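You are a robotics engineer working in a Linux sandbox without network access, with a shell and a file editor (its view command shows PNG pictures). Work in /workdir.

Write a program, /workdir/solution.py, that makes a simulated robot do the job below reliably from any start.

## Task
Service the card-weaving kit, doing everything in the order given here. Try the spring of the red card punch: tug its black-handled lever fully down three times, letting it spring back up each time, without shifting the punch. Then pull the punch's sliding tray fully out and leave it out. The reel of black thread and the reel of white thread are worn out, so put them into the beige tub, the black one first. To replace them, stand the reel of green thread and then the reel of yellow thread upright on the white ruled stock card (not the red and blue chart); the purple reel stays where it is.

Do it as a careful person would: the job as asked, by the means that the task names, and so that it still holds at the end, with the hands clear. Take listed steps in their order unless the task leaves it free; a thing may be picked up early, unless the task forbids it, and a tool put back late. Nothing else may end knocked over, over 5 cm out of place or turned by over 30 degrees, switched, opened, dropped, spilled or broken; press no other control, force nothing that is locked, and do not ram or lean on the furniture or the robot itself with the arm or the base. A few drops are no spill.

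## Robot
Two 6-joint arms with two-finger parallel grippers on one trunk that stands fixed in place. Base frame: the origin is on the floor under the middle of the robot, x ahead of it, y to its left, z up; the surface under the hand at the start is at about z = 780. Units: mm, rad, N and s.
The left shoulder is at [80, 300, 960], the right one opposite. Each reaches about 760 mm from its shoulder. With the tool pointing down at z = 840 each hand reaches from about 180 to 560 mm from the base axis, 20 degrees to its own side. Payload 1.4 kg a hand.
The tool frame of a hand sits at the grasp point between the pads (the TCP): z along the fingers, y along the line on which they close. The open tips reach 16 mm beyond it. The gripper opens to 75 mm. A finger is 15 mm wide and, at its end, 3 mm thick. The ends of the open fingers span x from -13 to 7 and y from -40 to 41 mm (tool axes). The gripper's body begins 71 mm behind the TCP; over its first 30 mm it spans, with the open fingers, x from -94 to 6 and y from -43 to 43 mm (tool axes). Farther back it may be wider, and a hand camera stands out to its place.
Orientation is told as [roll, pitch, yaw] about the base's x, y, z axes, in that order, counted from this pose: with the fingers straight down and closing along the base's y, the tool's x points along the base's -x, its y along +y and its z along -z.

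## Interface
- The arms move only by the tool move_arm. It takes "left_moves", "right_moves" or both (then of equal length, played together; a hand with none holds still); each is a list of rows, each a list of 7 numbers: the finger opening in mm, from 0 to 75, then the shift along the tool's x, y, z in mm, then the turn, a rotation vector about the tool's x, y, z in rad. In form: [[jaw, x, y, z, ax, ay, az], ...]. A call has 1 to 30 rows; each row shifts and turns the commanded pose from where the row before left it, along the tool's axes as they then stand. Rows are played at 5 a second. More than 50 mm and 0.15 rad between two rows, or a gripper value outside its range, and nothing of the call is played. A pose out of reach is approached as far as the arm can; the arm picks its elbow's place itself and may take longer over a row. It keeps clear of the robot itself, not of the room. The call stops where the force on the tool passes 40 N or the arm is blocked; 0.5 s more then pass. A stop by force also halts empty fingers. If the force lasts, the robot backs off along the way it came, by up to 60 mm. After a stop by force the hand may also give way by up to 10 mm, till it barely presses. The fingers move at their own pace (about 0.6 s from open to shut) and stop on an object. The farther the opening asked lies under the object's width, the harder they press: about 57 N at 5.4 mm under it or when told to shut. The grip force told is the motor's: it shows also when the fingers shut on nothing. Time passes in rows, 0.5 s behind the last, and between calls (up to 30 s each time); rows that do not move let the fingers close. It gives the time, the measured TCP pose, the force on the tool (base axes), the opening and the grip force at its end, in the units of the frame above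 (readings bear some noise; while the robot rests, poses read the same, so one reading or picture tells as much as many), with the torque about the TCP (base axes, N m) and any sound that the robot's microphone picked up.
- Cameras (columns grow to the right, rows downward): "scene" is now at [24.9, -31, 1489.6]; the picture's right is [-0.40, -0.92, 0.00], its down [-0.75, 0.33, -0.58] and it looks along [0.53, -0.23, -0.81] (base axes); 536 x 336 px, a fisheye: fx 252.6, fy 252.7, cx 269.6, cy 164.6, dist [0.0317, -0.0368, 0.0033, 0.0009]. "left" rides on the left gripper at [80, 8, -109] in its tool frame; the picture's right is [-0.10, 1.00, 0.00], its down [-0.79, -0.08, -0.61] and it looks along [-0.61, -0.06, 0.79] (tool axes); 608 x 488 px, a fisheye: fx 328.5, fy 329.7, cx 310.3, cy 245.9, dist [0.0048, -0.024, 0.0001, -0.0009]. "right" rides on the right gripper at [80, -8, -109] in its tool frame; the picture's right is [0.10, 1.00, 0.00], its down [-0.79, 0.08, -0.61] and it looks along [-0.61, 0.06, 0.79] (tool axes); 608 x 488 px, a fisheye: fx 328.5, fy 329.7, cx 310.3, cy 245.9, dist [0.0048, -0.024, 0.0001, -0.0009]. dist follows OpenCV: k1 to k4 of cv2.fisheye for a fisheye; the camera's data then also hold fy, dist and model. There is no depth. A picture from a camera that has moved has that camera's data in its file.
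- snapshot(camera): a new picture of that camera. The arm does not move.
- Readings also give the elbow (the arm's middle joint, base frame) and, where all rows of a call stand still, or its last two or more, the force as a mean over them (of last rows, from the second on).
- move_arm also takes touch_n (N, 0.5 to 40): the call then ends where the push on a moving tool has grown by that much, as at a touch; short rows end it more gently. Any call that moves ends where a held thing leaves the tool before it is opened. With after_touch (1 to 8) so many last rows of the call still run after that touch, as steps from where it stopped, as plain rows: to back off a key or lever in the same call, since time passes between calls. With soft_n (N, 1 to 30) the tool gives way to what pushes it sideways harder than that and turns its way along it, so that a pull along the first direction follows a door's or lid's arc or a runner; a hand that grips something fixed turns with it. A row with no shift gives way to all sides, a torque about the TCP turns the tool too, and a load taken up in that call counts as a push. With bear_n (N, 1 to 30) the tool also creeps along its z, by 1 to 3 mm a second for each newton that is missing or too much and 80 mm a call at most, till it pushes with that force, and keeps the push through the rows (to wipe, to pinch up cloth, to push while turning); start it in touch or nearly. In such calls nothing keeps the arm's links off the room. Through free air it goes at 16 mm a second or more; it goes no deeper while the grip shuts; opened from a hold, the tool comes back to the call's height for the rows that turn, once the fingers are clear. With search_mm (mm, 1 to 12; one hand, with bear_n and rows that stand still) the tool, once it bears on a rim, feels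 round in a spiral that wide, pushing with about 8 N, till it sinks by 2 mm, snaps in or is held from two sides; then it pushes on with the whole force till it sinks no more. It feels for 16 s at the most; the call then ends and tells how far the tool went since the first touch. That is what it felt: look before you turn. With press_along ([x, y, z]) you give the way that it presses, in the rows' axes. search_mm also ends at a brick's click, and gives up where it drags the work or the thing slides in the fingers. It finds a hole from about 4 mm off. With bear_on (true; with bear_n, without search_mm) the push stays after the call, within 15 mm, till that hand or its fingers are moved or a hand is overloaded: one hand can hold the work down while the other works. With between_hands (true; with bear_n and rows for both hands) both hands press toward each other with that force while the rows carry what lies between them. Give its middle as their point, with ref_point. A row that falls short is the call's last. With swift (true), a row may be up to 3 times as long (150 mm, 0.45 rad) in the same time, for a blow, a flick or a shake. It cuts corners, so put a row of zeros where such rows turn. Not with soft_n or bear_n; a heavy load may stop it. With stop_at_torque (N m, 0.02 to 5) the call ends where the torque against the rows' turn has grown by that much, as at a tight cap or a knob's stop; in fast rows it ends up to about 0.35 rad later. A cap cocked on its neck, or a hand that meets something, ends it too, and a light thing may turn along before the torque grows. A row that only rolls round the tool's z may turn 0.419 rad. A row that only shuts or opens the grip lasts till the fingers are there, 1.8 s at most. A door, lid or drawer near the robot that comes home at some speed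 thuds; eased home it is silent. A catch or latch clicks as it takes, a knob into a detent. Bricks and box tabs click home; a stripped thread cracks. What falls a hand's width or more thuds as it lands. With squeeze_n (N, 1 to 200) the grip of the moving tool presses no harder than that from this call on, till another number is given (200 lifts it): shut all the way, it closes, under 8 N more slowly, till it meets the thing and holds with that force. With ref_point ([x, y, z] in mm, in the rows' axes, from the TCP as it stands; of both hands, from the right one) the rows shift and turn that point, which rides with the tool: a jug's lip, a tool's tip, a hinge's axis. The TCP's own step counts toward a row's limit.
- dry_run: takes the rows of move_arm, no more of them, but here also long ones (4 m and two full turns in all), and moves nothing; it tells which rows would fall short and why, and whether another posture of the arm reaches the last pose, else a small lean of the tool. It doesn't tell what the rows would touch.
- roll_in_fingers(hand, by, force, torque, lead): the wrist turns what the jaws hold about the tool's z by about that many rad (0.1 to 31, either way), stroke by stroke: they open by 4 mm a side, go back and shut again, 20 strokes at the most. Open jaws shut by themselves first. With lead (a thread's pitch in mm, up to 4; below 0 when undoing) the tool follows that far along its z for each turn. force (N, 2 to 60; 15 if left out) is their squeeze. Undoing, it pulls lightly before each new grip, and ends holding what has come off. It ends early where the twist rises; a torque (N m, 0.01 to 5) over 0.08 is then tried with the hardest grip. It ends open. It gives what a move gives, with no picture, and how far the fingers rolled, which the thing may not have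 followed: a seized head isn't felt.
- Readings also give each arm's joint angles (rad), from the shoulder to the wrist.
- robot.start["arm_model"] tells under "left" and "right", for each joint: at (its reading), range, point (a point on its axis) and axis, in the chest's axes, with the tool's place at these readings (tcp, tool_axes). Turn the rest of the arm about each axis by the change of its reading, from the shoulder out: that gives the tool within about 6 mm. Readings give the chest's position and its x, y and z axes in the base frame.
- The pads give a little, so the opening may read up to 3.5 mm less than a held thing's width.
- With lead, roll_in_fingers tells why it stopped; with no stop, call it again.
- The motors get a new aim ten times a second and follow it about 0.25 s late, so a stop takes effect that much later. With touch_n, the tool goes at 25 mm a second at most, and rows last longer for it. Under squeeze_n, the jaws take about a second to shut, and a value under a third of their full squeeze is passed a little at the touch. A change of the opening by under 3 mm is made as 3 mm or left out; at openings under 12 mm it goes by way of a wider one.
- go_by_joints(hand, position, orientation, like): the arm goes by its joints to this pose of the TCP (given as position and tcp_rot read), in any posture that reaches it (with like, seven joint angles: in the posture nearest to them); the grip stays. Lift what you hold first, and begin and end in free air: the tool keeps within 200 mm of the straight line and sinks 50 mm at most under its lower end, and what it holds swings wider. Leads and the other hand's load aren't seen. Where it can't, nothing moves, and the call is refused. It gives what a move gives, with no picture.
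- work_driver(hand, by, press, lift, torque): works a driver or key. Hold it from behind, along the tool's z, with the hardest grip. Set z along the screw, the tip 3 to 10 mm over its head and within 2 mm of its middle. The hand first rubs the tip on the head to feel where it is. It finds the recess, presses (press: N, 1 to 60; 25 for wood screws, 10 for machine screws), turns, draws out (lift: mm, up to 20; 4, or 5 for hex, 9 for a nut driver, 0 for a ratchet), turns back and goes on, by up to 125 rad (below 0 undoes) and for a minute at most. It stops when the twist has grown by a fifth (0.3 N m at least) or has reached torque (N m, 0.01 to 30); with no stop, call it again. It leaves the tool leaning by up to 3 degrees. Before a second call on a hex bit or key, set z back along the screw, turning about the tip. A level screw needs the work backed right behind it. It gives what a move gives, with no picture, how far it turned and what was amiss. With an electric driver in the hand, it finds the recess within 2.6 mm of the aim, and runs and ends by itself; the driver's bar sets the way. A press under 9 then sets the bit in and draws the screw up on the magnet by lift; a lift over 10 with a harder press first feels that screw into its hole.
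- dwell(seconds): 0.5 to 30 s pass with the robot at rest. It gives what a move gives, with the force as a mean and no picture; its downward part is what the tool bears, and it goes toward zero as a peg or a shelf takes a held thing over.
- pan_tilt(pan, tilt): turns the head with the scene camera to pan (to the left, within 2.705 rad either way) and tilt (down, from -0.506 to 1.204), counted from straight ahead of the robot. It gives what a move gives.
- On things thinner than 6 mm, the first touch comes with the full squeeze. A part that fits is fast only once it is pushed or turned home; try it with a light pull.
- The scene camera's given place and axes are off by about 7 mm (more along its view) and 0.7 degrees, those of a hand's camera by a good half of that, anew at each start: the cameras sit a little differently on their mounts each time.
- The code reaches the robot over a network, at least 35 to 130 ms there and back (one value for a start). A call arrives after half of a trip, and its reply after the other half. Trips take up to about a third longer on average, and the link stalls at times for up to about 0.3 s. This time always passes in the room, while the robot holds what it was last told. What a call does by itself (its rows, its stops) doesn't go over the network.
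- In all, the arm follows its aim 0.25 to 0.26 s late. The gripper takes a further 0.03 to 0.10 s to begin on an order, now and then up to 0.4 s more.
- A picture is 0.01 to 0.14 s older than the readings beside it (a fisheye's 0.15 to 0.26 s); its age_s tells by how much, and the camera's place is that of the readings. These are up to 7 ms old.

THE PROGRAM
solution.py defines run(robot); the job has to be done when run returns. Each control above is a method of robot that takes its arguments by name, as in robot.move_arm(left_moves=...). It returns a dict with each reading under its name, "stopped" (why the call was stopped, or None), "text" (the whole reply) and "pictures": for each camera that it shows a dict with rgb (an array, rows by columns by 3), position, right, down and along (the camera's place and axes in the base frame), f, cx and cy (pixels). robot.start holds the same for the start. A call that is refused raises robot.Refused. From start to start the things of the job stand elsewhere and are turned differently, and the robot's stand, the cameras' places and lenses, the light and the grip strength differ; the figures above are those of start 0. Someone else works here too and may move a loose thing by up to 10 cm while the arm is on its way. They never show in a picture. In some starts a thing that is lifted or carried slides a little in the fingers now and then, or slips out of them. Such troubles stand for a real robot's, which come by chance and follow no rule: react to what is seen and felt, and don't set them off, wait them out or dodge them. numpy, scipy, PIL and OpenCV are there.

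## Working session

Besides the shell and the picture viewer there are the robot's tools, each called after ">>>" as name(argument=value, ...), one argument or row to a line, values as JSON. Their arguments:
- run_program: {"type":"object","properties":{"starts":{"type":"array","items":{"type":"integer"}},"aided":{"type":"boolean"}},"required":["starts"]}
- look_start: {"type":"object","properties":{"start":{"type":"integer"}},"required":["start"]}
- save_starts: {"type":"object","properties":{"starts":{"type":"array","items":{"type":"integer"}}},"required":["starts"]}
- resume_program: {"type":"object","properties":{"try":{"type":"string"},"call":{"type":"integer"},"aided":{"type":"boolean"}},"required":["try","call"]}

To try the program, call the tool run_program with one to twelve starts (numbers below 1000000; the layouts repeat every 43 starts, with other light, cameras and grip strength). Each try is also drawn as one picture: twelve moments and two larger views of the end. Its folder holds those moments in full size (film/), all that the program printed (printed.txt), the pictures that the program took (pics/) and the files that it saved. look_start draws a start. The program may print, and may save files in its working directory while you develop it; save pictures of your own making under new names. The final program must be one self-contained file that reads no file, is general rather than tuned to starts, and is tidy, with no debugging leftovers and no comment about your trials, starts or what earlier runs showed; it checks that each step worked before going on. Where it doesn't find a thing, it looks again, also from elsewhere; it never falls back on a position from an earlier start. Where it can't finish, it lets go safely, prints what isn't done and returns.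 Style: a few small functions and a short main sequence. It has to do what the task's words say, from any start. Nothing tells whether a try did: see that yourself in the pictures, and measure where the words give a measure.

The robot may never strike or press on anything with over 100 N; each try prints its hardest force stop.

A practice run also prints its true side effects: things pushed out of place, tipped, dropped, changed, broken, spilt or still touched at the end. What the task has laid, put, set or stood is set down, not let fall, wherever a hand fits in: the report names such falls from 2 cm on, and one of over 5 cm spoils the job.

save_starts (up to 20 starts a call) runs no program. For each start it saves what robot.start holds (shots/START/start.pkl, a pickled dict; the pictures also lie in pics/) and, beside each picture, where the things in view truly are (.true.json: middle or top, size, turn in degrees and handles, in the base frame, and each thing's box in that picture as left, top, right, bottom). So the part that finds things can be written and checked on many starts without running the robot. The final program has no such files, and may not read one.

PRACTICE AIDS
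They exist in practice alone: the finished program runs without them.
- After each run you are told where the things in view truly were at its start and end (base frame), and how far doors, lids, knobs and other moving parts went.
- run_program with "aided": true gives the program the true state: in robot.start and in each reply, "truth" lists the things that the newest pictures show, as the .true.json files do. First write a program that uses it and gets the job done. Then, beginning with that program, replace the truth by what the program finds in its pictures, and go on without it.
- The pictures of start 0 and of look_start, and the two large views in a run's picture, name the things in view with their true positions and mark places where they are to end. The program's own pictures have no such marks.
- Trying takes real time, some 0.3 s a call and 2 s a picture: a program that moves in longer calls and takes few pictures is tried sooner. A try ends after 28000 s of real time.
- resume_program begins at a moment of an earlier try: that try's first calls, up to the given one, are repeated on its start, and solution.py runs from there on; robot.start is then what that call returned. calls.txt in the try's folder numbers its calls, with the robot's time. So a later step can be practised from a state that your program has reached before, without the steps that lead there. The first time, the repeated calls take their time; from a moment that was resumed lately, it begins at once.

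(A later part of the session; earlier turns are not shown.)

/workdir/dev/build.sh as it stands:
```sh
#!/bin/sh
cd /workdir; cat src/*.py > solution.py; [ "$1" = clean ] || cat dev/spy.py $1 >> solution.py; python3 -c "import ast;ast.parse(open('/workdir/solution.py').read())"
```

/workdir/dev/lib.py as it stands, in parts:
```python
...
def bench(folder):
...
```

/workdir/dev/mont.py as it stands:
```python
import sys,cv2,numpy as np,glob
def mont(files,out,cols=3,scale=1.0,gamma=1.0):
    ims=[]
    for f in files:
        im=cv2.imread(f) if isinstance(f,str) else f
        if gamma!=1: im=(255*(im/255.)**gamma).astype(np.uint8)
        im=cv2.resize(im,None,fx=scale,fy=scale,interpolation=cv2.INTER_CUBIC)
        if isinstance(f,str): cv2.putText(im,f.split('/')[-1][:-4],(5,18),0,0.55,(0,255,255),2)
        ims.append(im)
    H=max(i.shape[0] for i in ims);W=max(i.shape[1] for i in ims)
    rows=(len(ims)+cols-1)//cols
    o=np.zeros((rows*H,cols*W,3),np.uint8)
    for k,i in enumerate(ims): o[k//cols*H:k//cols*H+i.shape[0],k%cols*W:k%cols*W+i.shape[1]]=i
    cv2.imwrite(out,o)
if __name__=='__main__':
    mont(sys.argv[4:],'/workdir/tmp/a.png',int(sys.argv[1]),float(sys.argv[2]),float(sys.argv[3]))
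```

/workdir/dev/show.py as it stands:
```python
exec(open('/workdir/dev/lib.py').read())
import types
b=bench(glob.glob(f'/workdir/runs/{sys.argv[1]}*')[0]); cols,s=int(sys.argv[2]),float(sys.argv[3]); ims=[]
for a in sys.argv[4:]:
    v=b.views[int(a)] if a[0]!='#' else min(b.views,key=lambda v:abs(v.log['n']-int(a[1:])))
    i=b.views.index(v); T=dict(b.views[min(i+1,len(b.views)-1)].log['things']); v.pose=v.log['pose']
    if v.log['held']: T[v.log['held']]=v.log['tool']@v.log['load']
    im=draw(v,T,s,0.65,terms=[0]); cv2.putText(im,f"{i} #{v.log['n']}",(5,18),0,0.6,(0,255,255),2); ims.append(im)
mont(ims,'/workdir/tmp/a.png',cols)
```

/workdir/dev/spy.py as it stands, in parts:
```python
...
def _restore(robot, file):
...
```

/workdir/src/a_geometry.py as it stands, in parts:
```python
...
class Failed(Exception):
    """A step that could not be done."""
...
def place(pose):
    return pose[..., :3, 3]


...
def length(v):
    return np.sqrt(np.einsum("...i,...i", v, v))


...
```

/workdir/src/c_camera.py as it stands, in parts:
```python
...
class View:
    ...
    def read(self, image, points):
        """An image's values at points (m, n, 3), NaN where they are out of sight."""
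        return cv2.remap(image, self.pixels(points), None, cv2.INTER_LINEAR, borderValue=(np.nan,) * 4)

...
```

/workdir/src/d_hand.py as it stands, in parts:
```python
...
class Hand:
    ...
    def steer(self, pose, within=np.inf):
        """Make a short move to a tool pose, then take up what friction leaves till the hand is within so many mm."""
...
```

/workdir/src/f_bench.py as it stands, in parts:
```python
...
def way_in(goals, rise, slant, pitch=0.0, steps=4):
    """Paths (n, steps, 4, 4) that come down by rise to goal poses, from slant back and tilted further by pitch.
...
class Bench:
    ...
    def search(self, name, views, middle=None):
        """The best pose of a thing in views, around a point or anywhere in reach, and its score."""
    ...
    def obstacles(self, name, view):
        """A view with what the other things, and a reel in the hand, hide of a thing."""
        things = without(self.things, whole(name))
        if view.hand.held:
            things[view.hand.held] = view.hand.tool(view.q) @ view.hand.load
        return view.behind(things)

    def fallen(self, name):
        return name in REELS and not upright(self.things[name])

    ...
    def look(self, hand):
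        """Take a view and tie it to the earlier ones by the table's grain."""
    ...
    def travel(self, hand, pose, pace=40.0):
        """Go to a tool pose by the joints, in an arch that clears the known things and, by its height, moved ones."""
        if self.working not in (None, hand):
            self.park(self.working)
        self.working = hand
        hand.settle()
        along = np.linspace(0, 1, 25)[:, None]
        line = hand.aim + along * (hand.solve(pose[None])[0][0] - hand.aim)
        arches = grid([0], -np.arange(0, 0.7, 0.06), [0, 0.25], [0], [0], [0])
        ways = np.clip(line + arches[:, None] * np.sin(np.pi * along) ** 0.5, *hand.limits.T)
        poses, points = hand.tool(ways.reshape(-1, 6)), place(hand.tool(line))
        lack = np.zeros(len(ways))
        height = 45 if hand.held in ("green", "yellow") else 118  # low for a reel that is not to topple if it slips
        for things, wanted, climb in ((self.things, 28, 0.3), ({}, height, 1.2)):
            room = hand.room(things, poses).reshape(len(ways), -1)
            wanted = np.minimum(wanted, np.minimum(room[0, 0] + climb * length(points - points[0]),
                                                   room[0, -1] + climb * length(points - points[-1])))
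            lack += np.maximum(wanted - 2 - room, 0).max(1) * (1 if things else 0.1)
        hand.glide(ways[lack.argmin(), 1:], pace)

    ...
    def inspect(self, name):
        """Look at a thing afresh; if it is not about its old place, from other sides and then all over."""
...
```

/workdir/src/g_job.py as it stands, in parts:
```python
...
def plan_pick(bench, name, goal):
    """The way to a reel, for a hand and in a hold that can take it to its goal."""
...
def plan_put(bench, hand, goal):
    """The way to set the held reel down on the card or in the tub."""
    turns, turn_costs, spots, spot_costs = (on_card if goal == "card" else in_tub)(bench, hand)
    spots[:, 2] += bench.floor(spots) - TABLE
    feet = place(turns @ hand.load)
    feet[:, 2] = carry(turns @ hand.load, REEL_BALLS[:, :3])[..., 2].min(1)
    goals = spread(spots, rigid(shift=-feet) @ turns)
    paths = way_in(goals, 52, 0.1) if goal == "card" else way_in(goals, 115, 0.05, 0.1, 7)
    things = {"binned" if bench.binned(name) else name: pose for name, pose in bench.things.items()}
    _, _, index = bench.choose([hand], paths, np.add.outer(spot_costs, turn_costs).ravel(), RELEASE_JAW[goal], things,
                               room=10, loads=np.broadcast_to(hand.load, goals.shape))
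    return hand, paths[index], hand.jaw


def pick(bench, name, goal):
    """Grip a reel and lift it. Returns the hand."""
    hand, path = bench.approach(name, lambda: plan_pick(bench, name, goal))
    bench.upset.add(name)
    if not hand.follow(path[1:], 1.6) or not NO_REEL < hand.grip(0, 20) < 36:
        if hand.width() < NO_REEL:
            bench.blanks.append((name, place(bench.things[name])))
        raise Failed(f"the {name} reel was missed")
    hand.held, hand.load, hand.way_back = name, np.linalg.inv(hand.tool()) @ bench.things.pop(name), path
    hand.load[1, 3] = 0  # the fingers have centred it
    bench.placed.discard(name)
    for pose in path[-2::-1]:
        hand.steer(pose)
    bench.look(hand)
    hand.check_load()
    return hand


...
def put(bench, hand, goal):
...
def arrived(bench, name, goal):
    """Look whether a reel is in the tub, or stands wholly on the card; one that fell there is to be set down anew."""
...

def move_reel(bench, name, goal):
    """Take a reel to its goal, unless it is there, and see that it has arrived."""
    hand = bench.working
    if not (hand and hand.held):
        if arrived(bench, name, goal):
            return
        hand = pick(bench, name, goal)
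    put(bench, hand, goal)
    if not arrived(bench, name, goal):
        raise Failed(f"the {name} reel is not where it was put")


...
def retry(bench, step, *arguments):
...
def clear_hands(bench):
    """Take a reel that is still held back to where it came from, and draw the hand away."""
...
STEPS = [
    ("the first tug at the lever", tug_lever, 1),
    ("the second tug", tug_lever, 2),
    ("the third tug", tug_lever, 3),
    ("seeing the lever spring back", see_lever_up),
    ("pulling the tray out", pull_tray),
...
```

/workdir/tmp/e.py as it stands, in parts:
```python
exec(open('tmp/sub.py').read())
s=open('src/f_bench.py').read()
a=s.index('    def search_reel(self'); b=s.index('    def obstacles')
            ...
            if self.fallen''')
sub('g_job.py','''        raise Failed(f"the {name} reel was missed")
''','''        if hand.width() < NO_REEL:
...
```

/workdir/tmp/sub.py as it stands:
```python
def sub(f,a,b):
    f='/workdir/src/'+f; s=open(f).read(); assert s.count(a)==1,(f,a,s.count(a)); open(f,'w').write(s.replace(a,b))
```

```bash
cd /workdir; awk '/== DROP/{f=1} f' runs/062_start102/log.txt | grep -v "ties" | head -40 | sed 's/move_reel>//; s/>_drop//'| cut -c1-170; echo; awk '/== DROP green/{f=1} f' runs/062_start103/log.txt | grep -v "ties" | head -30 | sed 's/move_reel>//; s/>_drop//'| cut -c1-190; python3 dev/show.py 062_start102 2 1.0 -1 -2
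```

```text
== DROP black 2 6
#203 353s pick>steer r n2 [ 633.1 -103.9  875. ] y-99 t0 l24 F[ 6.4  2.1 -0.5] w26.0 g16.2 in hand [-0.2 -1.7  4. ] tilt 2/0 foot 828
#204 355s pick>steer r n3 [ 633.5 -105.7  874.8] y-99 t0 l24 F[ 7.2  2.  -0.4] w33.8 g0.1 in hand [-28.7 -20.4  44.7] tilt 0/0 foot 784
#205 358s pick>steer r n4 [ 634.2 -105.9  877.8] y-99 t0 l25 F[-3.6 -1.4 -1.3] w0.0 g32.9 in hand [-28.3 -22.5  47.3] tilt 0/0 foot 784
#207 362s recover>let_go>grip r n5 [ 634.3 -105.5  878.6] y-99 t0 l25 F[ 1.   0.5 -0.6] w45.9 g0.0
#208 363s recover>withdraw>steer r n5 [ 632.8 -106.2  884.4] y-99 t0 l24 F[-2.5 -1.5 -1.6] w45.9 g0.1
#209 365s recover>withdraw>steer r n6 [ 631.7 -105.2  896.5] y-99 t0 l24 F[-1.1 -0.8 -1.8] w45.9 g0.0
#210 367s recover>withdraw>steer r n6 [ 631.9 -105.9  909.2] y-99 t0 l25 F[ 4.6  0.8 -0.5] w45.9 g0.1
#211 369s recover>withdraw>steer r n5 [ 631.2 -105.2  921.9] y-99 t0 l25 F[8.3 1.2 0.5] w45.9 g0.0
#212 370s recover>withdraw>steer r n5 [ 629.1 -104.5  926.3] y-99 t0 l25 F[7.8 1.5 0.1] w45.9 g0.2
#213 374s arrived>inspect>view_point>travel r n14 [ 532.1 -317.5  939.4] y2 t15 l0 F[5.7 0.1 1.1] w45.9 g0.2
#215 picture 29 right arrived>inspect>refresh>look>view
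   fit card v1 n1 [ 511.4 -155.   780. ] yaw166 up1.00 s0.92 moved [0.  0.8 0. ] 0.1s
   fit tub v1 n1 [ 586.7 -320.4  780. ] yaw0 up1.00 s0.77 moved [0.4 1.1 0. ] 0.1s
   fit known black v1 n1 [ 638.3 -122.   805.5] yaw0 up1.00 s0.45 moved [ -5.7 -14.8   0. ] 0.1s
   fit black v1 n7833 [ 725.3 -276.5  801.5] yaw0 up1.00 s0.45 moved [  81.3 -169.3   -4. ] 0.2s
   fit fallen black v1 n101829 [ 648.9 -117.3  798. ] yaw157 up0.00 s0.48 moved [  4.9 -10.1  -7.5] 0.4s
   fit fallen black v1 n15552 [ 616.9 -123.2  809.6] yaw-157 up0.66 s0.56 moved [-27.  -15.9   4.1] 0.1s
   fit known black v1 n15552 [645.3 -99.7 802. ] yaw-138 up0.51 s0.49 moved [ 1.4  7.5 -3.5] 0.1s
   fit known white v1 n1 [ 640.7 -138.4  805.5] yaw0 up1.00 s0.68 moved [ 0.8 -1.2  0. ] 0.0s
   fit known yellow v1 n1 [ 468.9 -284.8  801.5] yaw0 up1.00 s0.80 moved [1. 1. 0.] 0.0s
   fit known purple v1 n1 [ 528.8 -422.9  801.5] yaw0 up1.00 s0.88 moved [-0.4 -0.3  0. ] 0.0s
#216 379s arrived>inspect>view_point>travel r n7 [ 557.  -137.6  947.5] y2 t30 l0 F[8.7 1.5 2.2] w45.9 g0.1
#218 picture 30 right arrived>inspect>refresh>look>view
   fit tub v1 n1 [ 585.  -320.9  780. ] yaw0 up1.00 s0.83 moved [-1.7 -0.5  0. ] 0.1s
   fit known black v1 n1 [ 641.2 -108.8  805.5] yaw0 up1.00 s0.43 moved [-2.8 -1.6  0. ] 0.1s
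   fit black v1 n7833 [ 509.3 -144.6  801.5] yaw0 up1.00 s0.45 moved [-134.7  -37.3   -4. ] 0.2s
   fit fallen black v1 n101829 [ 648.7 -119.8  798. ] yaw151 up0.00 s0.69 moved [  4.7 -12.5  -7.5] 0.4s
   fit fallen black v1 n15456 [ 626.5 -116.7  808.2] yaw163 up0.44 s0.69 moved [-17.5  -9.5   2.7] 0.1s
   fit known black v1 n15456 [ 648.7 -110.1  814.7] yaw153 up0.82 s0.51 moved [ 4.8 -2.9  9.2] 0.1s
   AMISS black
   fit known white v1 n1 [ 639.8 -139.8  805.5] yaw0 up1.00 s0.78 moved [-0.1 -2.5  0. ] 0.0s
   fit known green v1 n1 [580.5   0.5 801.5] yaw0 up1.00 s0.82 moved [-1.  -0.6  0. ] 0.0s
#219 383s arrived>inspect>view_point>travel r n4 [ 562.3 -150.9  952.8] y13 t31 l0 F[-12.8  -1.   -3.5] w45.9 g0.0
#221 picture 31 right arrived>inspect>refresh>look>view
   fit known black v1 n1 [ 640.2 -111.1  805.5] yaw0 up1.00 s0.41 moved [-3.8 -3.9  0. ] 0.1s
   fit black v1 n7833 [ 499.3 -149.   801.5] yaw0 up1.00 s0.49 moved [-144.7  -41.7   -4. ] 0.2s
   fit fallen black v1 n101829 [ 648.2 -121.4  798. ] yaw151 up0.00 s0.64 moved [  4.2 -14.2  -7.5] 0.5s
   fit fallen black v1 n15456 [ 623.7 -118.4  806.5] yaw168 up0.45 s0.66 moved [-20.2 -11.2   1. ] 0.1s
   fit known black v1 n15456 [ 666.1 -129.2  808.2] yaw-128 up0.46 s0.55 moved [ 22.1 -22.    2.7] 0.1s

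== DROP green 2 6
#309 581s pick>steer l n2 [397.8 256.7 855.1] y-3 t15 l0 F[-0.1  0.6 -2.3] w26.1 g15.6 in hand [-0.  -0.3  0.8] tilt 0/0 foot 822
#310 582s pick>steer l n3 [398.  256.3 855.7] y-3 t15 l0 F[ 0.   0.3 -2.3] w34.0 g0.1 |heard: thud, thud in hand [-146.9 -407.    83.7] tilt 0/0 foot 780
#311 585s pick>steer l n4 [399.  255.4 859.2] y-2 t15 l0 F[ 0.   0.4 -0.9] w0.0 g27.4 in hand [-144.7 -406.3   87.1] tilt 0/0 foot 780
#313 589s recover>let_go>grip l n5 [399.4 255.  859.2] y-2 t15 l0 F[ 0.5 -0.2  0.6] w45.9 g0.1
#314 591s recover>withdraw>steer l n5 [397.5 254.6 865.4] y-2 t15 l0 F[ 0.9  0.8 -1.9] w45.9 g0.1
#315 592s recover>withdraw>steer l n6 [397.8 254.7 879.5] y-2 t15 l0 F[ 0.9  0.6 -2.2] w45.9 g0.0
#316 594s recover>withdraw>steer l n5 [396.9 252.8 889.1] y-2 t15 l0 F[ 0.2  0.3 -2.5] w45.9 g0.2
#317 596s recover>withdraw>steer l n5 [395.6 251.9 900.9] y-2 t15 l0 F[-0.2 -0.1 -1.9] w45.9 g0.0
#318 597s recover>withdraw>steer l n5 [395.2 252.5 910.3] y-2 t16 l0 F[-0.2  0.4 -2.1] w45.9 g0.0
#319 599s arrived>inspect>view_point>travel l n7 [391.7  89.  947.8] y3 t10 l-0 F[-5.5  4.8 -2.2] w45.9 g0.0
#321 picture 45 left arrived>inspect>refresh>look>view
   fit card v1 n1 [429.1  65.9 780. ] yaw106 up1.00 s0.93 moved [-0.8  0.6  0. ] 0.1s
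   fit known green v1 n1 [391.6 269.4 801.5] yaw0 up1.00 s0.49 moved [-13.1  14.9   0. ] 0.1s
#322 604s arrived>inspect>view_point>travel l n7 [364.8 263.9 964.6] y-3 t9 l-0 F[ 7.1 -2.1  2.2] w45.9 g0.0
#324 picture 46 left arrived>inspect>refresh>look>view
   fit card v1 n1 [430.6  64.7 780. ] yaw106 up1.00 s0.87 moved [ 1.4 -1.2  0. ] 0.1s
   fit known green v1 n1 [401.4 257.5 801.5] yaw0 up1.00 s0.29 moved [-3.3  3.1  0. ] 0.1s
   fit green v1 n8190 [424.2 115.2 801.5] yaw0 up1.00 s0.00 moved [  19.4 -139.2    0. ] 0.1s
   fit fallen green v1 n106470 [236.7 194.4 794. ] yaw133 up0.00 s0.44 moved [-168.1  -60.1   -7.5] 0.5s
   AMISS green
#325 609s arrived>inspect>view_point>travel l n9 [371.7 227.3 967. ] y53 t10 l-0 F[-1.9  1.4 -0.9] w45.9 g0.0
#327 picture 47 left arrived>inspect>refresh>look>view
   fit card v1 n1 [429.3  66.5 780. ] yaw106 up1.00 s0.91 moved [0.1 0.6 0. ] 0.1s
   fit known green v1 n1 [408.6 261.1 801.5] yaw0 up1.00 s0.33 moved [3.8 6.7 0. ] 0.1s
   fit green v1 n8190 [420.7 116.9 801.5] yaw0 up1.00 s0.00 moved [  15.9 -137.5    0. ] 0.1s
   fit fallen green v1 n106470 [341.8  94.8 794. ] yaw168 up0.00 s0.42 moved [ -63.  -159.6   -7.5] 0.5s
   AMISS green
   fit green v2 n8190 [424.3 115.1 801.5] yaw0 up1.00 s0.00 moved [  19.5 -139.4    0. ] 0.1s
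   fit fallen green v2 n106470 [236.7 194.6 794. ] yaw133 up0.00 s0.44 moved [-168.1  -59.9   -7.5] 0.6s
```

View /workdir/tmp/a.png

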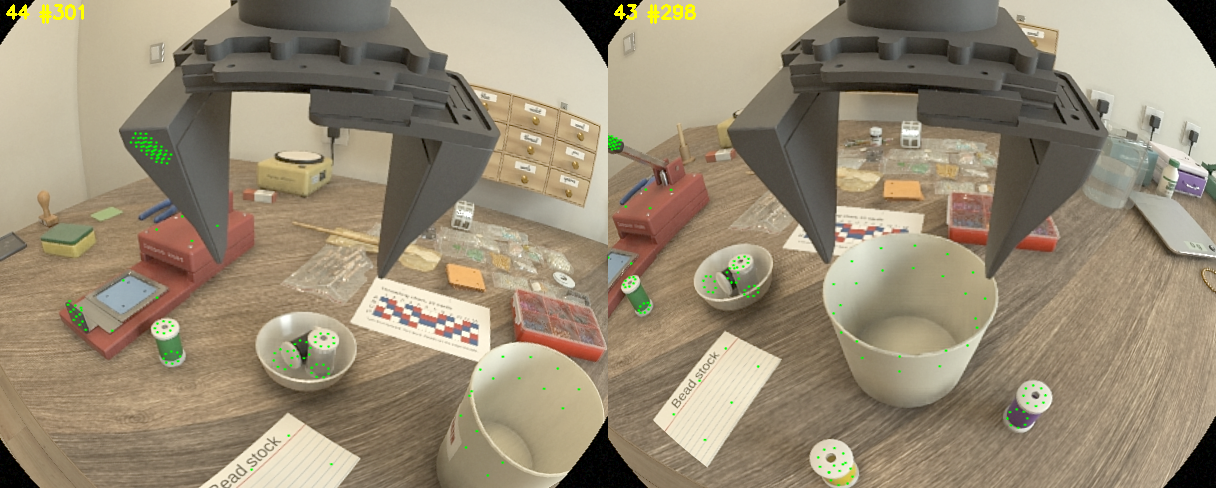

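```bash
cd /workdir; python3 - <<'E'
exec(open('tmp/sub.py').read())
sub('f_bench.py','''        height = 45 if hand.held in ("green", "yellow") else 118  # low for a reel that is not to topple if it slips
''','''        height = 30 if hand.held in ("green", "yellow") else 118  # low for a reel that is not to topple if it slips
''')
sub('g_job.py','way_in(goals, 52, 0.1) if goal == "card"','way_in(goals, 33, 0.1) if goal == "card"')
sub('g_job.py','''    for pose in path[-2::-1]:
        hand.steer(pose)
    bench.look(hand)
''','''    for pose in path[-2::-1][:2 if goal == "card" else 3]:
        hand.steer(pose)
    bench.look(hand)
''')
sub('g_job.py','''def move_reel(bench, name, goal):
    """Take a reel to its goal, unless it is there, and see that it has arrived."""
    hand = bench.working
    if not (hand and hand.held):
        if arrived(bench, name, goal):
            return
        hand = pick(bench, name, goal)
    put(bench, hand, goal)
''','''def free_black(bench):
    """If the black reel has fallen so near the white one that no finger fits in, let that one wait on the card."""
    if bench.fallen("black") and length(place(bench.things["black"] - bench.things["white"])) < 50:
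        try:
            plan_pick(bench, "black", "tub")
        except Failed:
            retry(bench, move_reel, "white", "card")
            bench.inspect("black")


def move_reel(bench, name, goal):
    """Take a reel to its goal, unless it is there, and see that it has arrived."""
    hand = bench.working
    if not (hand and hand.held):
        if arrived(bench, name, goal):
            return
        if name == "black":
            free_black(bench)
        hand = pick(bench, name, goal)
    if hand.held != name:
        raise Failed(f"the {hand.held} reel is still in the hand")
    put(bench, hand, goal)
''')
E
cat tmp/r1.py; grep -n "== state" runs/062_start102/log.txt
```

```text
_S['marks']=1
def ang(h): return [x['now'] for x in h.reading.get('truth',()) if 'lever' in x['name'] or 'tray' in x['name']]
def _h(r,t,h,p,f,d,*a):
    s,u=between(h.nominal(h.q),h.nominal(h.aim))
    L(f"      HAUL f{f@d:.1f} lack{r:.1f} lag{length(s):.0f} est{np.degrees(lever_angle(_S['bench'],h)):.1f} {ang(h)} w{h.width()}")
_patch(Hand,'haul',_h)
_patch(globals(),'best',lambda r,t,name,v,p: L(f"   best {name} {r[1]:.2f} {place(np.linalg.inv(_S['bench'].things[name])@r[0])}") if name in ('lever','tray') and len(p)>1 else 0)
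_S['marks']=0
def _run(robot):
    b=_restore(robot,'/workdir/runs/054_start67/state59.pkl')
    for k in (1,2,3): retry(b,tug_lever,k)
66:== state 59
96:== state 85
128:== state 113
160:== state 141
169:== state 146
206:== state 177
469:== state 309
```

```bash
cd /workdir; cat > tmp/r2.py <<'E'
_S['marks']=0
def _run(robot):
    b=_restore(robot,'/workdir/runs/062_start102/state177.pkl'); _S['n']=212
    h=b.working=_S['hands']['right']; h.aim=h.q; h.jaw=46; b.upset.add('black')
    l=_S['hands']['left']; l.aim=l.q
    for step in STEPS[5:]: retry(b,*step[1:])
    clear_hands(b)
E
dev/build.sh tmp/r2.py
```

```text
(no output)
```

>>> resume_program(
  try="062_start102",
  call=212,
  aided=true,
)

```text
start 102: the program ran to its end; ended at 1369 s after 538 calls; force stops 0; side effects: none; picture: runs/063_start102/film.png
truly, at the start (base frame, mm): card punch lever middle [717.0, 110.0, 932.0], turned to -0.0 degrees (shut 0.0, open 36.0); card punch tray middle [709.0, 110.0, 801.0], slid to 0.0 (shut 0.0, open 120.0); thread spool middle [640.0, -104.0, 805.0], turned -90.0 degrees; waste tub middle [586.0, -320.0, 828.0], turned -99.0 degrees; thread spool middle [640.0, -136.0, 805.0], turned -90.0 degrees; thread spool middle [579.0, 2.0, 801.0], turned -180.0 degrees; pasteboard stock card middle [510.0, -154.0, 780.0], turned -13.0 degrees; thread spool middle [470.0, -283.0, 801.0], turned 165.0 degrees; thread spool middle [530.0, -420.0, 801.0], turned -90.0 degrees; ink pad middle [520.0, 500.0, 788.0], turned -90.0 degrees; sponge middle [650.0, 350.0, 796.0]; bead dish middle [640.0, -120.0, 796.0], turned -90.0 degrees; rubber stamp middle [680.0, 520.0, 819.0], turned -90.0 degrees; card punch middle [680.0, 110.0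, 827.0], turned -90.0 degrees; threading chart middle [783.0, -230.0, 780.0], its own corners [[727.0, -140.0, 780.0], [721.0, -315.0, 780.0], [839.0, -320.0, 780.0], [845.0, -144.0, 780.0]], 100% lying open; green card blank middle [790.0, 425.0, 780.0], turned -95.0 degrees
truly, at the end (base frame, mm): card punch lever middle [717.0, 110.0, 932.0], turned to -0.0 degrees (shut 0.0, open 36.0); card punch tray middle [589.0, 110.0, 801.0], slid to 120.0 (shut 0.0, open 120.0); thread spool middle [635.0, -119.0, 798.0], turned -115.0 degrees; waste tub middle [586.0, -320.0, 828.0], turned -99.0 degrees; thread spool middle [627.0, -139.0, 805.0], turned -89.0 degrees; thread spool middle [579.0, 2.0, 801.0], turned -180.0 degrees; pasteboard stock card middle [510.0, -154.0, 780.0], turned -13.0 degrees; thread spool middle [470.0, -283.0, 801.0], turned 165.0 degrees; bead dish middle [627.0, -123.0, 796.0], turned -90.0 degrees; ink pad middle [520.0, 500.0, 788.0], turned -90.0 degrees; thread spool middle [530.0, -420.0, 801.0], turned -90.0 degrees; threading chart middle [783.0, -230.0, 780.0], its own corners [[727.0, -140.0, 780.0], [721.0, -315.0, 780.0], [839.0, -320.0, 780.0], [845.0, -144.0, 780.0]], 100% lying open; blue card blank middle [610.0, 110.0, 800.0], turned -90.0 degrees; lace bobbin bag middle [829.0, -83.0, 789.0], turned -90.0 degrees; card punch middle [680.0, 110.0, 827.0], turned -90.0 degrees; sponge middle [650.0, 350.0, 796.0]
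truly, parts that move: card punch lever turns from 0 (shut) to 36 (open) degrees: -0 at the start, -0 to 29.4 on the way, -0 at the end; card punch tray slides from 0 (shut) to 120 (open) mm: 0 at the start, 0 to 120 on the way, 120 at the end; card punch ram slides from 0 (shut) to 10 (open) mm: -0 at the start, -0 to 8 on the way, -0 at the end; bead box lid turns from 0 (shut) to 170 (open) degrees: -0 at the start, -0 to -0 on the way, -0 at the end
the black reel was missed
no way to grip the black reel
no way to grip the white reel
no way to grip the white reel
no way to grip the white reel
no way to grip the white reel
no way to grip the white reel
no way to grip the white reel
no way to grip the white reel
no way to grip the white reel
no way to grip the white reel
no way to grip the white reel
no way to grip the white reel
no way to grip the white reel
no way to grip the white reel
no way to grip the white reel
no way to grip the white reel
no way to grip the white reel
no way to grip the white reel
no way to grip the white reel
no way to grip the white reel
no way to grip the white reel
no way to grip the white reel
no way to grip the white reel
no way to grip the white reel
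no way to grip the white reel
no way to grip the white reel
no way to grip the white reel
no way to grip the white reel
no way to grip the white reel
                                  ~~~~~~~~~^^^^^^^^^^^^^^^^^^^
  File "solution.py", line 1540, in wrapper
    t = time.process_time(); r = old(*a, **k); after(r, time.process_time() - t, *a, **k); return r
                                 ~~~^^^^^^^^^
  File "solution.py", line 1288, in plan_pick
    raise Failed(f"no way to grip the {name} reel")
<run_path>.Failed: no way to grip the white reel

calls 750 pictures 101 cpu 251 MB 537
```

```bash
cd /workdir; grep -v ties runs/063_start102/log.txt | grep -v "fit.*\(card\|tub\|yellow\|purple\|green\)" | sed 's/move_reel>//; s/_run>//' | head -75 | cut -c1-160; python3 dev/show.py 063_start102 3 0.7 26 28 29 30 31 32
```

```text
#213 374s arrived>inspect>view_point>travel r n14 [ 529.6 -318.4  941. ] y2 t15 l0 F[8.5 0.  2.4] w45.9 g0.0
#215 picture 1 right arrived>inspect>refresh>look>view
   fit known black v1 n1 [ 645.8 -111.7  805.5] yaw0 up1.00 s0.38 moved [ 4. -4.  0.] 0.1s
   fit black v1 n7823 [ 724.5 -277.4  801.5] yaw0 up1.00 s0.45 moved [  82.7 -169.7   -4. ] 0.2s
   fit fallen black v1 n101699 [ 649.5 -115.   798. ] yaw160 up0.00 s0.48 moved [ 7.6 -7.3 -7.5] 0.4s
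   fit fallen black v1 n16080 [ 614.  -127.   807.4] yaw-165 up0.67 s0.54 moved [-27.8 -19.3   1.9] 0.1s
   fit known black v1 n16080 [ 657.2 -124.5  806.1] yaw-144 up0.74 s0.50 moved [ 15.3 -16.8   0.6] 0.1s
   fit known white v1 n1 [ 640.3 -138.9  805.5] yaw0 up1.00 s0.69 moved [1.2 0.3 0. ] 0.0s
#216 379s arrived>inspect>view_point>travel r n7 [ 553.4 -141.4  948.7] y2 t29 l0 F[3.4 1.3 0.7] w45.9 g0.1
#218 picture 2 right arrived>inspect>refresh>look>view
   fit known black v1 n1 [ 641.1 -109.4  805.5] yaw0 up1.00 s0.41 moved [-0.7 -1.6  0. ] 0.1s
   fit black v1 n7823 [ 495.4 -144.   801.5] yaw0 up1.00 s0.50 moved [-146.5  -36.3   -4. ] 0.2s
   fit fallen black v1 n101699 [ 649.4 -120.3  798. ] yaw154 up0.00 s0.67 moved [  7.5 -12.6  -7.5] 0.4s
   fit fallen black v1 n15504 [ 627.3 -116.8  807.8] yaw162 up0.44 s0.70 moved [-14.6  -9.1   2.3] 0.1s
   fit known black v1 n15504 [ 611.6 -122.2  813.1] yaw-146 up0.47 s0.53 moved [-30.3 -14.5   7.6] 0.1s
   AMISS black
   fit known white v1 n1 [ 639.5 -139.3  805.5] yaw0 up1.00 s0.76 moved [ 0.4 -0.2  0. ] 0.0s
#219 383s arrived>inspect>view_point>travel r n4 [ 559.4 -154.2  952.2] y13 t30 l0 F[-8.6 -1.4 -3.4] w45.9 g0.0
#221 picture 3 right arrived>inspect>refresh>look>view
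   fit known black v1 n1 [ 641.  -110.7  805.5] yaw0 up1.00 s0.40 moved [-0.8 -3.   0. ] 0.1s
   fit black v1 n7823 [ 492.2 -147.1  801.5] yaw0 up1.00 s0.52 moved [-149.7  -39.3   -4. ] 0.2s
   fit fallen black v1 n101699 [ 647.8 -118.5  798. ] yaw155 up0.00 s0.67 moved [  6.  -10.8  -7.5] 0.4s
   fit fallen black v1 n15504 [ 630.7 -115.7  804.8] yaw-170 up0.47 s0.65 moved [-11.1  -8.   -0.7] 0.1s
   fit known black v1 n15504 [ 652.2 -124.6  808.3] yaw-113 up0.73 s0.66 moved [ 10.3 -16.9   2.8] 0.1s
   AMISS black
   fit known white v1 n1 [ 640.1 -138.7  805.5] yaw0 up1.00 s0.77 moved [1.  0.5 0. ] 0.0s
   fit black v2 n7823 [ 487.  -142.1  801.5] yaw0 up1.00 s0.50 moved [-154.9  -34.4   -4. ] 0.1s
   fit fallen black v2 n101699 [ 631.  -111.6  798. ] yaw145 up0.00 s0.57 moved [-10.8  -3.9  -7.5] 0.6s
   fit fallen black v2 n15504 [ 625.3 -117.4  809.6] yaw-179 up0.45 s0.67 moved [-16.6  -9.7   4.1] 0.1s
   fit known black v2 n15504 [ 663.3 -125.2  800.8] yaw-144 up0.73 s0.64 moved [ 21.4 -17.5  -4.7] 0.1s
   plan_pick ['black', 'tub'] right [ 600.  -123.1  878.1] y-8 t30 l16 .. [ 605.1 -124.2  826.1] y-8 t30 l16 .. [ 605.1 -124.2  826.1] y-8 t30 l16 0.2s
   plan_pick ['black', 'tub'] right [ 600.  -123.1  878.1] y-8 t30 l16 .. [ 605.1 -124.2  826.1] y-8 t30 l16 .. [ 605.1 -124.2  826.1] y-8 t30 l16 0.2s
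#222 389s pick>approach>travel r n6 [ 597.6 -121.   892. ] y-8 t31 l16 F[-2.9 -0.1  0.4] w45.9 g0.1
#223 390s pick>approach>grip r n5 [ 597.6 -121.   892. ] y-8 t31 l16 F[-4.3 -0.5  0.9] w45.9 g0.1
#224 392s pick>approach>steer r n6 [ 598.4 -123.3  876.6] y-8 t30 l16 F[-5.  -0.4  0.5] w45.9 g0.2
#226 picture 4 right pick>approach>refresh>look>view
   fit fallen black v1 n1 [ 622.2 -114.3  809.6] yaw172 up0.45 s0.63 moved [-3.1  3.   0. ] 0.1s
   fit black v1 n7775 [ 525.9 -146.9  801.5] yaw0 up1.00 s0.47 moved [-99.4 -29.5  -8.1] 0.2s
   fit fallen black v1 n101075 [ 650.4 -120.3  798. ] yaw150 up0.00 s0.78 moved [ 25.1  -2.9 -11.6] 0.3s
   fit fallen black v1 n18000 [ 656.2 -116.2  802.6] yaw123 up0.84 s0.76 moved [31.   1.2 -7. ] 0.1s
   fit known black v1 n18000 [ 617.7 -116.5  804.6] yaw177 up0.45 s0.56 moved [-7.6  0.9 -5. ] 0.1s
   AMISS black
   fit known white v1 n1 [ 638.9 -139.6  805.5] yaw0 up1.00 s0.75 moved [-0.2 -0.5  0. ] 0.0s
#227 397s pick>approach>inspect>view_point>travel r n6 [ 551.8 -146.1  953.1] y2 t25 l1 F[-6.5 -2.  -2.4] w45.9 g0.2
#229 picture 5 right pick>approach>inspect>refresh>look>view
   fit fallen black v1 n1 [ 625.3 -117.2  809.6] yaw179 up0.45 s0.69 moved [-0.   0.1  0. ] 0.1s
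   fit black v1 n7775 [ 481.1 -139.6  801.5] yaw0 up1.00 s0.51 moved [-144.2  -22.2   -8.1] 0.2s
   fit fallen black v1 n101075 [ 648.9 -120.   798. ] yaw150 up0.00 s0.67 moved [ 23.6  -2.7 -11.6] 0.4s
   fit fallen black v1 n18000 [ 624.6 -117.   809.7] yaw155 up0.44 s0.69 moved [-0.7  0.3  0.1] 0.1s
   fit known black v1 n18000 [ 667.1 -129.2  808.8] yaw-161 up0.44 s0.55 moved [ 41.9 -11.9  -0.8] 0.1s
   fit known white v1 n1 [ 639.3 -139.1  805.5] yaw0 up1.00 s0.75 moved [0.2 0.1 0. ] 0.0s
   plan_pick ['black', 'tub'] right [ 599.9 -122.4  878.1] y-8 t30 l16 .. [ 605.  -123.4  826.1] y-8 t30 l16 .. [ 605.  -123.4  826.1] y-8 t30 l16 0.2s
#230 401s pick>approach>travel r n6 [ 601.9 -123.2  881.9] y-8 t31 l16 F[4.5 1.6 2.8] w45.9 g0.2
#231 403s pick>approach>grip r n5 [ 601.2 -120.8  881.9] y-8 t31 l16 F[ 0.2 -0.4  0.9] w45.9 g0.1
#232 405s pick>approach>steer r n5 [ 599.7 -122.3  876. ] y-9 t30 l16 F[-3.7  0.4  0.7] w45.9 g0.0
#234 picture 6 right pick>approach>refresh>look>view
   fit fallen black v1 n1 [ 625.6 -118.9  809.6] yaw168 up0.45 s0.65 moved [ 0.3 -1.6  0. ] 0.1s
   fit black v1 n7775 [ 526.1 -146.2  801.5] yaw0 up1.00 s0.47 moved [-99.2 -29.   -8.1] 0.2s
   fit fallen black v1 n101075 [ 650.4 -120.3  798. ] yaw148 up0.00 s0.79 moved [ 25.2  -3.  -11.6] 0.4s
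   fit fallen black v1 n18000 [ 653.6 -116.7  804.2] yaw120 up0.83 s0.77 moved [28.3  0.6 -5.4] 0.1s
   fit known black v1 n18000 [ 658.6 -128.9  811.2] yaw-176 up0.64 s0.67 moved [ 33.4 -11.7   1.6] 0.1s
   AMISS black
   fit known white v1 n1 [ 640.  -139.1  805.5] yaw0 up1.00 s0.75 moved [ 0.9 -0.   0. ] 0.0s
#235 409s pick>follow>steer r n6 [ 602.6 -123.2  858.9] y-8 t30 l16 F[-0.6  0.1  1. ] w45.9 g0.0
#236 411s pick>follow>steer r n6 [ 604.2 -123.5  846.2] y-8 t30 l16 F[-0.6  0.7  2.5] w45.9 g0.0
#237 412s pick>follow>steer r n6 [ 604.4 -123.6  826.1] y-8 t30 l16 F[0.  0.1 0.8] w45.9 g0.0
#238 416s pick>grip r n5 [ 604.2 -123.9  824. ] y-8 t30 l16 F[-4.4 -0.7  0.9] w0.0 g39.1
#240 420s recover>grip r n5 [ 604.2 -123.9  824. ] y-8 t30 l16 F[-3.7 -1.4  1.6] w16.1 g0.1
#241 422s recover>withdraw>steer r n6 [ 589.3 -126.7  822.7] y-8 t29 l16 F[ 8.1  1.6 -1. ] w16.1 g0.1 MOVED bead dish [-10.  -3.   0.]
#242 424s recover>withdraw>steer r n7 [ 570.5 -130.8  841. ] y-8 t29 l16 F[ 6.8  0.9 -0.5] w16.1 g0.1 MOVED bead dish [-3.  0.  0.]
#243 426s recover>withdraw>steer r n6 [ 559.1 -130.4  855.5] y-9 t30 l16 F[7.2 0.5 0.2] w16.1 g0.1
#244 428s recover>withdraw>steer r n6 [ 544.7 -133.   864.8] y-9 t30 l16 F[5.6 0.2 0. ] w16.1 g0.0
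#245 430s recover>withdraw>steer r n6 [ 529.3 -134.6  874.5] y-9 t30 l16 F[ 4.7  1.1 -0.7] w16.1 g0.0
#246 432s arrived>inspect>view_point>travel r n9 [ 527.1 -322.5  947.8] y3 t16 l0 F[-8.5  1.4 -2.2] w16.1 g0.1
#248 picture 7 right arrived>inspect>refresh>look>view
```

View /workdir/tmp/a.png

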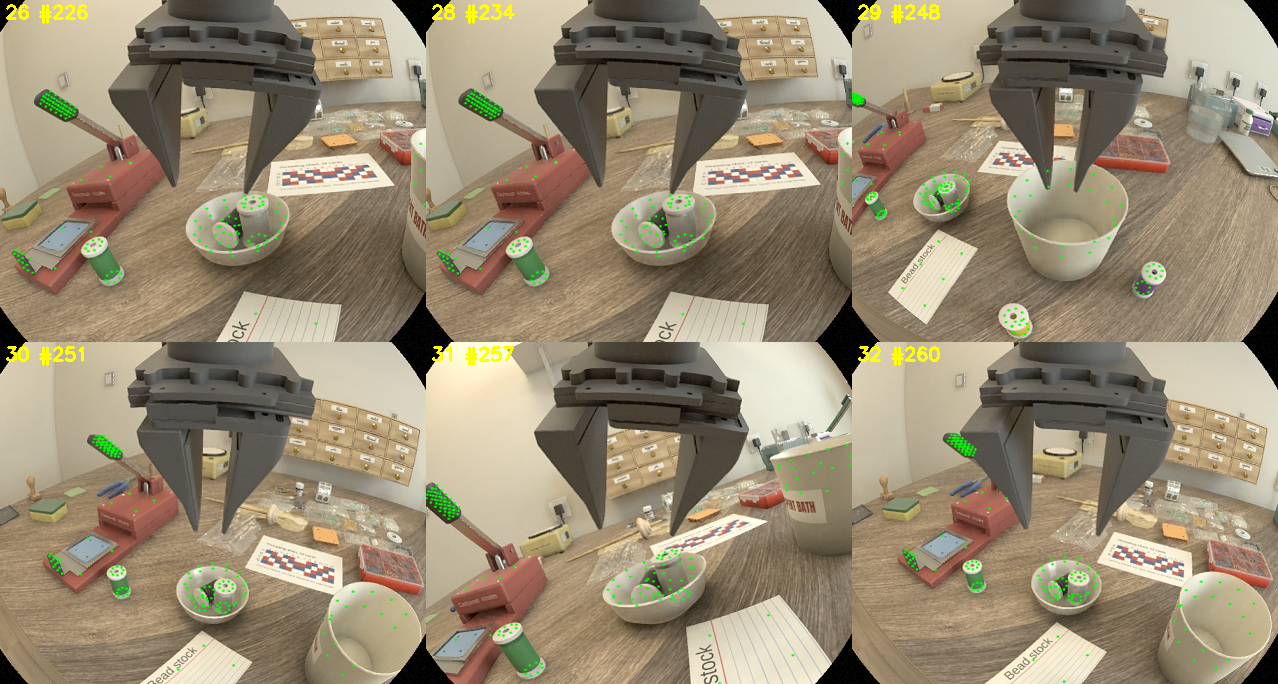

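```bash
cd /workdir; cat > tmp/t3.py <<'E'
exec(open('/workdir/dev/lib.py').read())
b=bench('/workdir/runs/063_start102')
idx=[i for i,v in enumerate(b.views) if v.log['n']>212][:6]; print(idx)
b.things=dict(b.views[idx[0]].log['things']); b.upset={'black'}
for v in b.views: v.pose=v.log['pose']
import builtins
_f=fit
def fit(name,views,poses,*a,**k):
    r=_f(name,views,poses,*a,**k); print('    ',name,len(poses),place(r[0]),r[0][:3,2],round(r[1],2)); return r
for sel in ([1,2],[0,1,2],[1,2,3],[0,1,2,3],[2,3,4,5]):
    vs=[b.obstacles('black',b.views[idx[k]]) for k in sel]; t=time.time()
    p,s=b.search('black',vs,place(b.things['black'])); print(sel,place(p),p[:3,2],round(s,2),round(time.time()-t,1))
E
python3 tmp/t3.py
```

```text
[23, 24, 25, 26, 27, 28]
     black 7823 [ 486.94 -142.16  801.5 ] [0. 0. 1.] 0.5
     fallen black 101699 [ 650.68 -119.53  798.  ] [-0.89  0.45  0.  ] 0.75
     fallen black 15936 [ 633.91 -114.46  801.37] [-0.9  -0.01  0.45] 0.73
     known black 15936 [ 654.63 -124.33  806.29] [-0.4  -0.57  0.72] 0.66
[1, 2] [ 650.68 -119.53  798.  ] [-0.89  0.45  0.  ] 0.71 1.9
     black 7823 [ 489.12 -159.73  801.5 ] [0. 0. 1.] 0.0
     fallen black 101699 [ 650.79 -119.65  798.  ] [-0.88  0.48  0.  ] 0.76
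     fallen black 15936 [ 635.14 -117.82  803.28] [-0.92  0.05  0.39] 0.73
     known black 15936 [ 653.59 -124.29  807.72] [-0.41 -0.56  0.72] 0.65
[0, 1, 2] [ 650.79 -119.65  798.  ] [-0.88  0.48  0.  ] 0.72 2.2
     black 7823 [ 486.9  -142.09  801.5 ] [0. 0. 1.] 0.5
     fallen black 101699 [ 650.9  -119.96  798.  ] [-0.88  0.48  0.  ] 0.83
     fallen black 15936 [ 656.1  -116.46  801.92] [-0.34  0.46  0.82] 0.76
     known black 15936 [ 664.48 -122.91  802.16] [-0.55 -0.54  0.64] 0.66
[1, 2, 3] [ 650.9  -119.96  798.  ] [-0.88  0.48  0.  ] 0.79 2.4
     black 7823 [ 489.08 -159.79  801.5 ] [0. 0. 1.] 0.0
     fallen black 101699 [ 650.55 -119.15  798.  ] [-0.91  0.42  0.  ] 0.83
     fallen black 15936 [ 633.45 -115.94  803.47] [-0.9  -0.    0.43] 0.75
     known black 15936 [ 664.35 -121.89  802.12] [-0.53 -0.58  0.62] 0.63
[0, 1, 2, 3] [ 650.55 -119.15  798.  ] [-0.91  0.42  0.  ] 0.79 2.9
     black 7823 [ 481.17 -139.72  801.5 ] [0. 0. 1.] 0.46
     fallen black 101699 [ 650.46 -120.5   798.  ] [-0.85  0.52  0.  ] 0.86
     fallen black 15936 [ 635.96 -115.38  800.66] [-0.95  0.14  0.29] 0.83
     known black 15936 [ 652.94 -126.68  809.4 ] [-0.47 -0.49  0.74] 0.73
[2, 3, 4, 5] [ 650.46 -120.5   798.  ] [-0.85  0.52  0.  ] 0.82 3.2
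```

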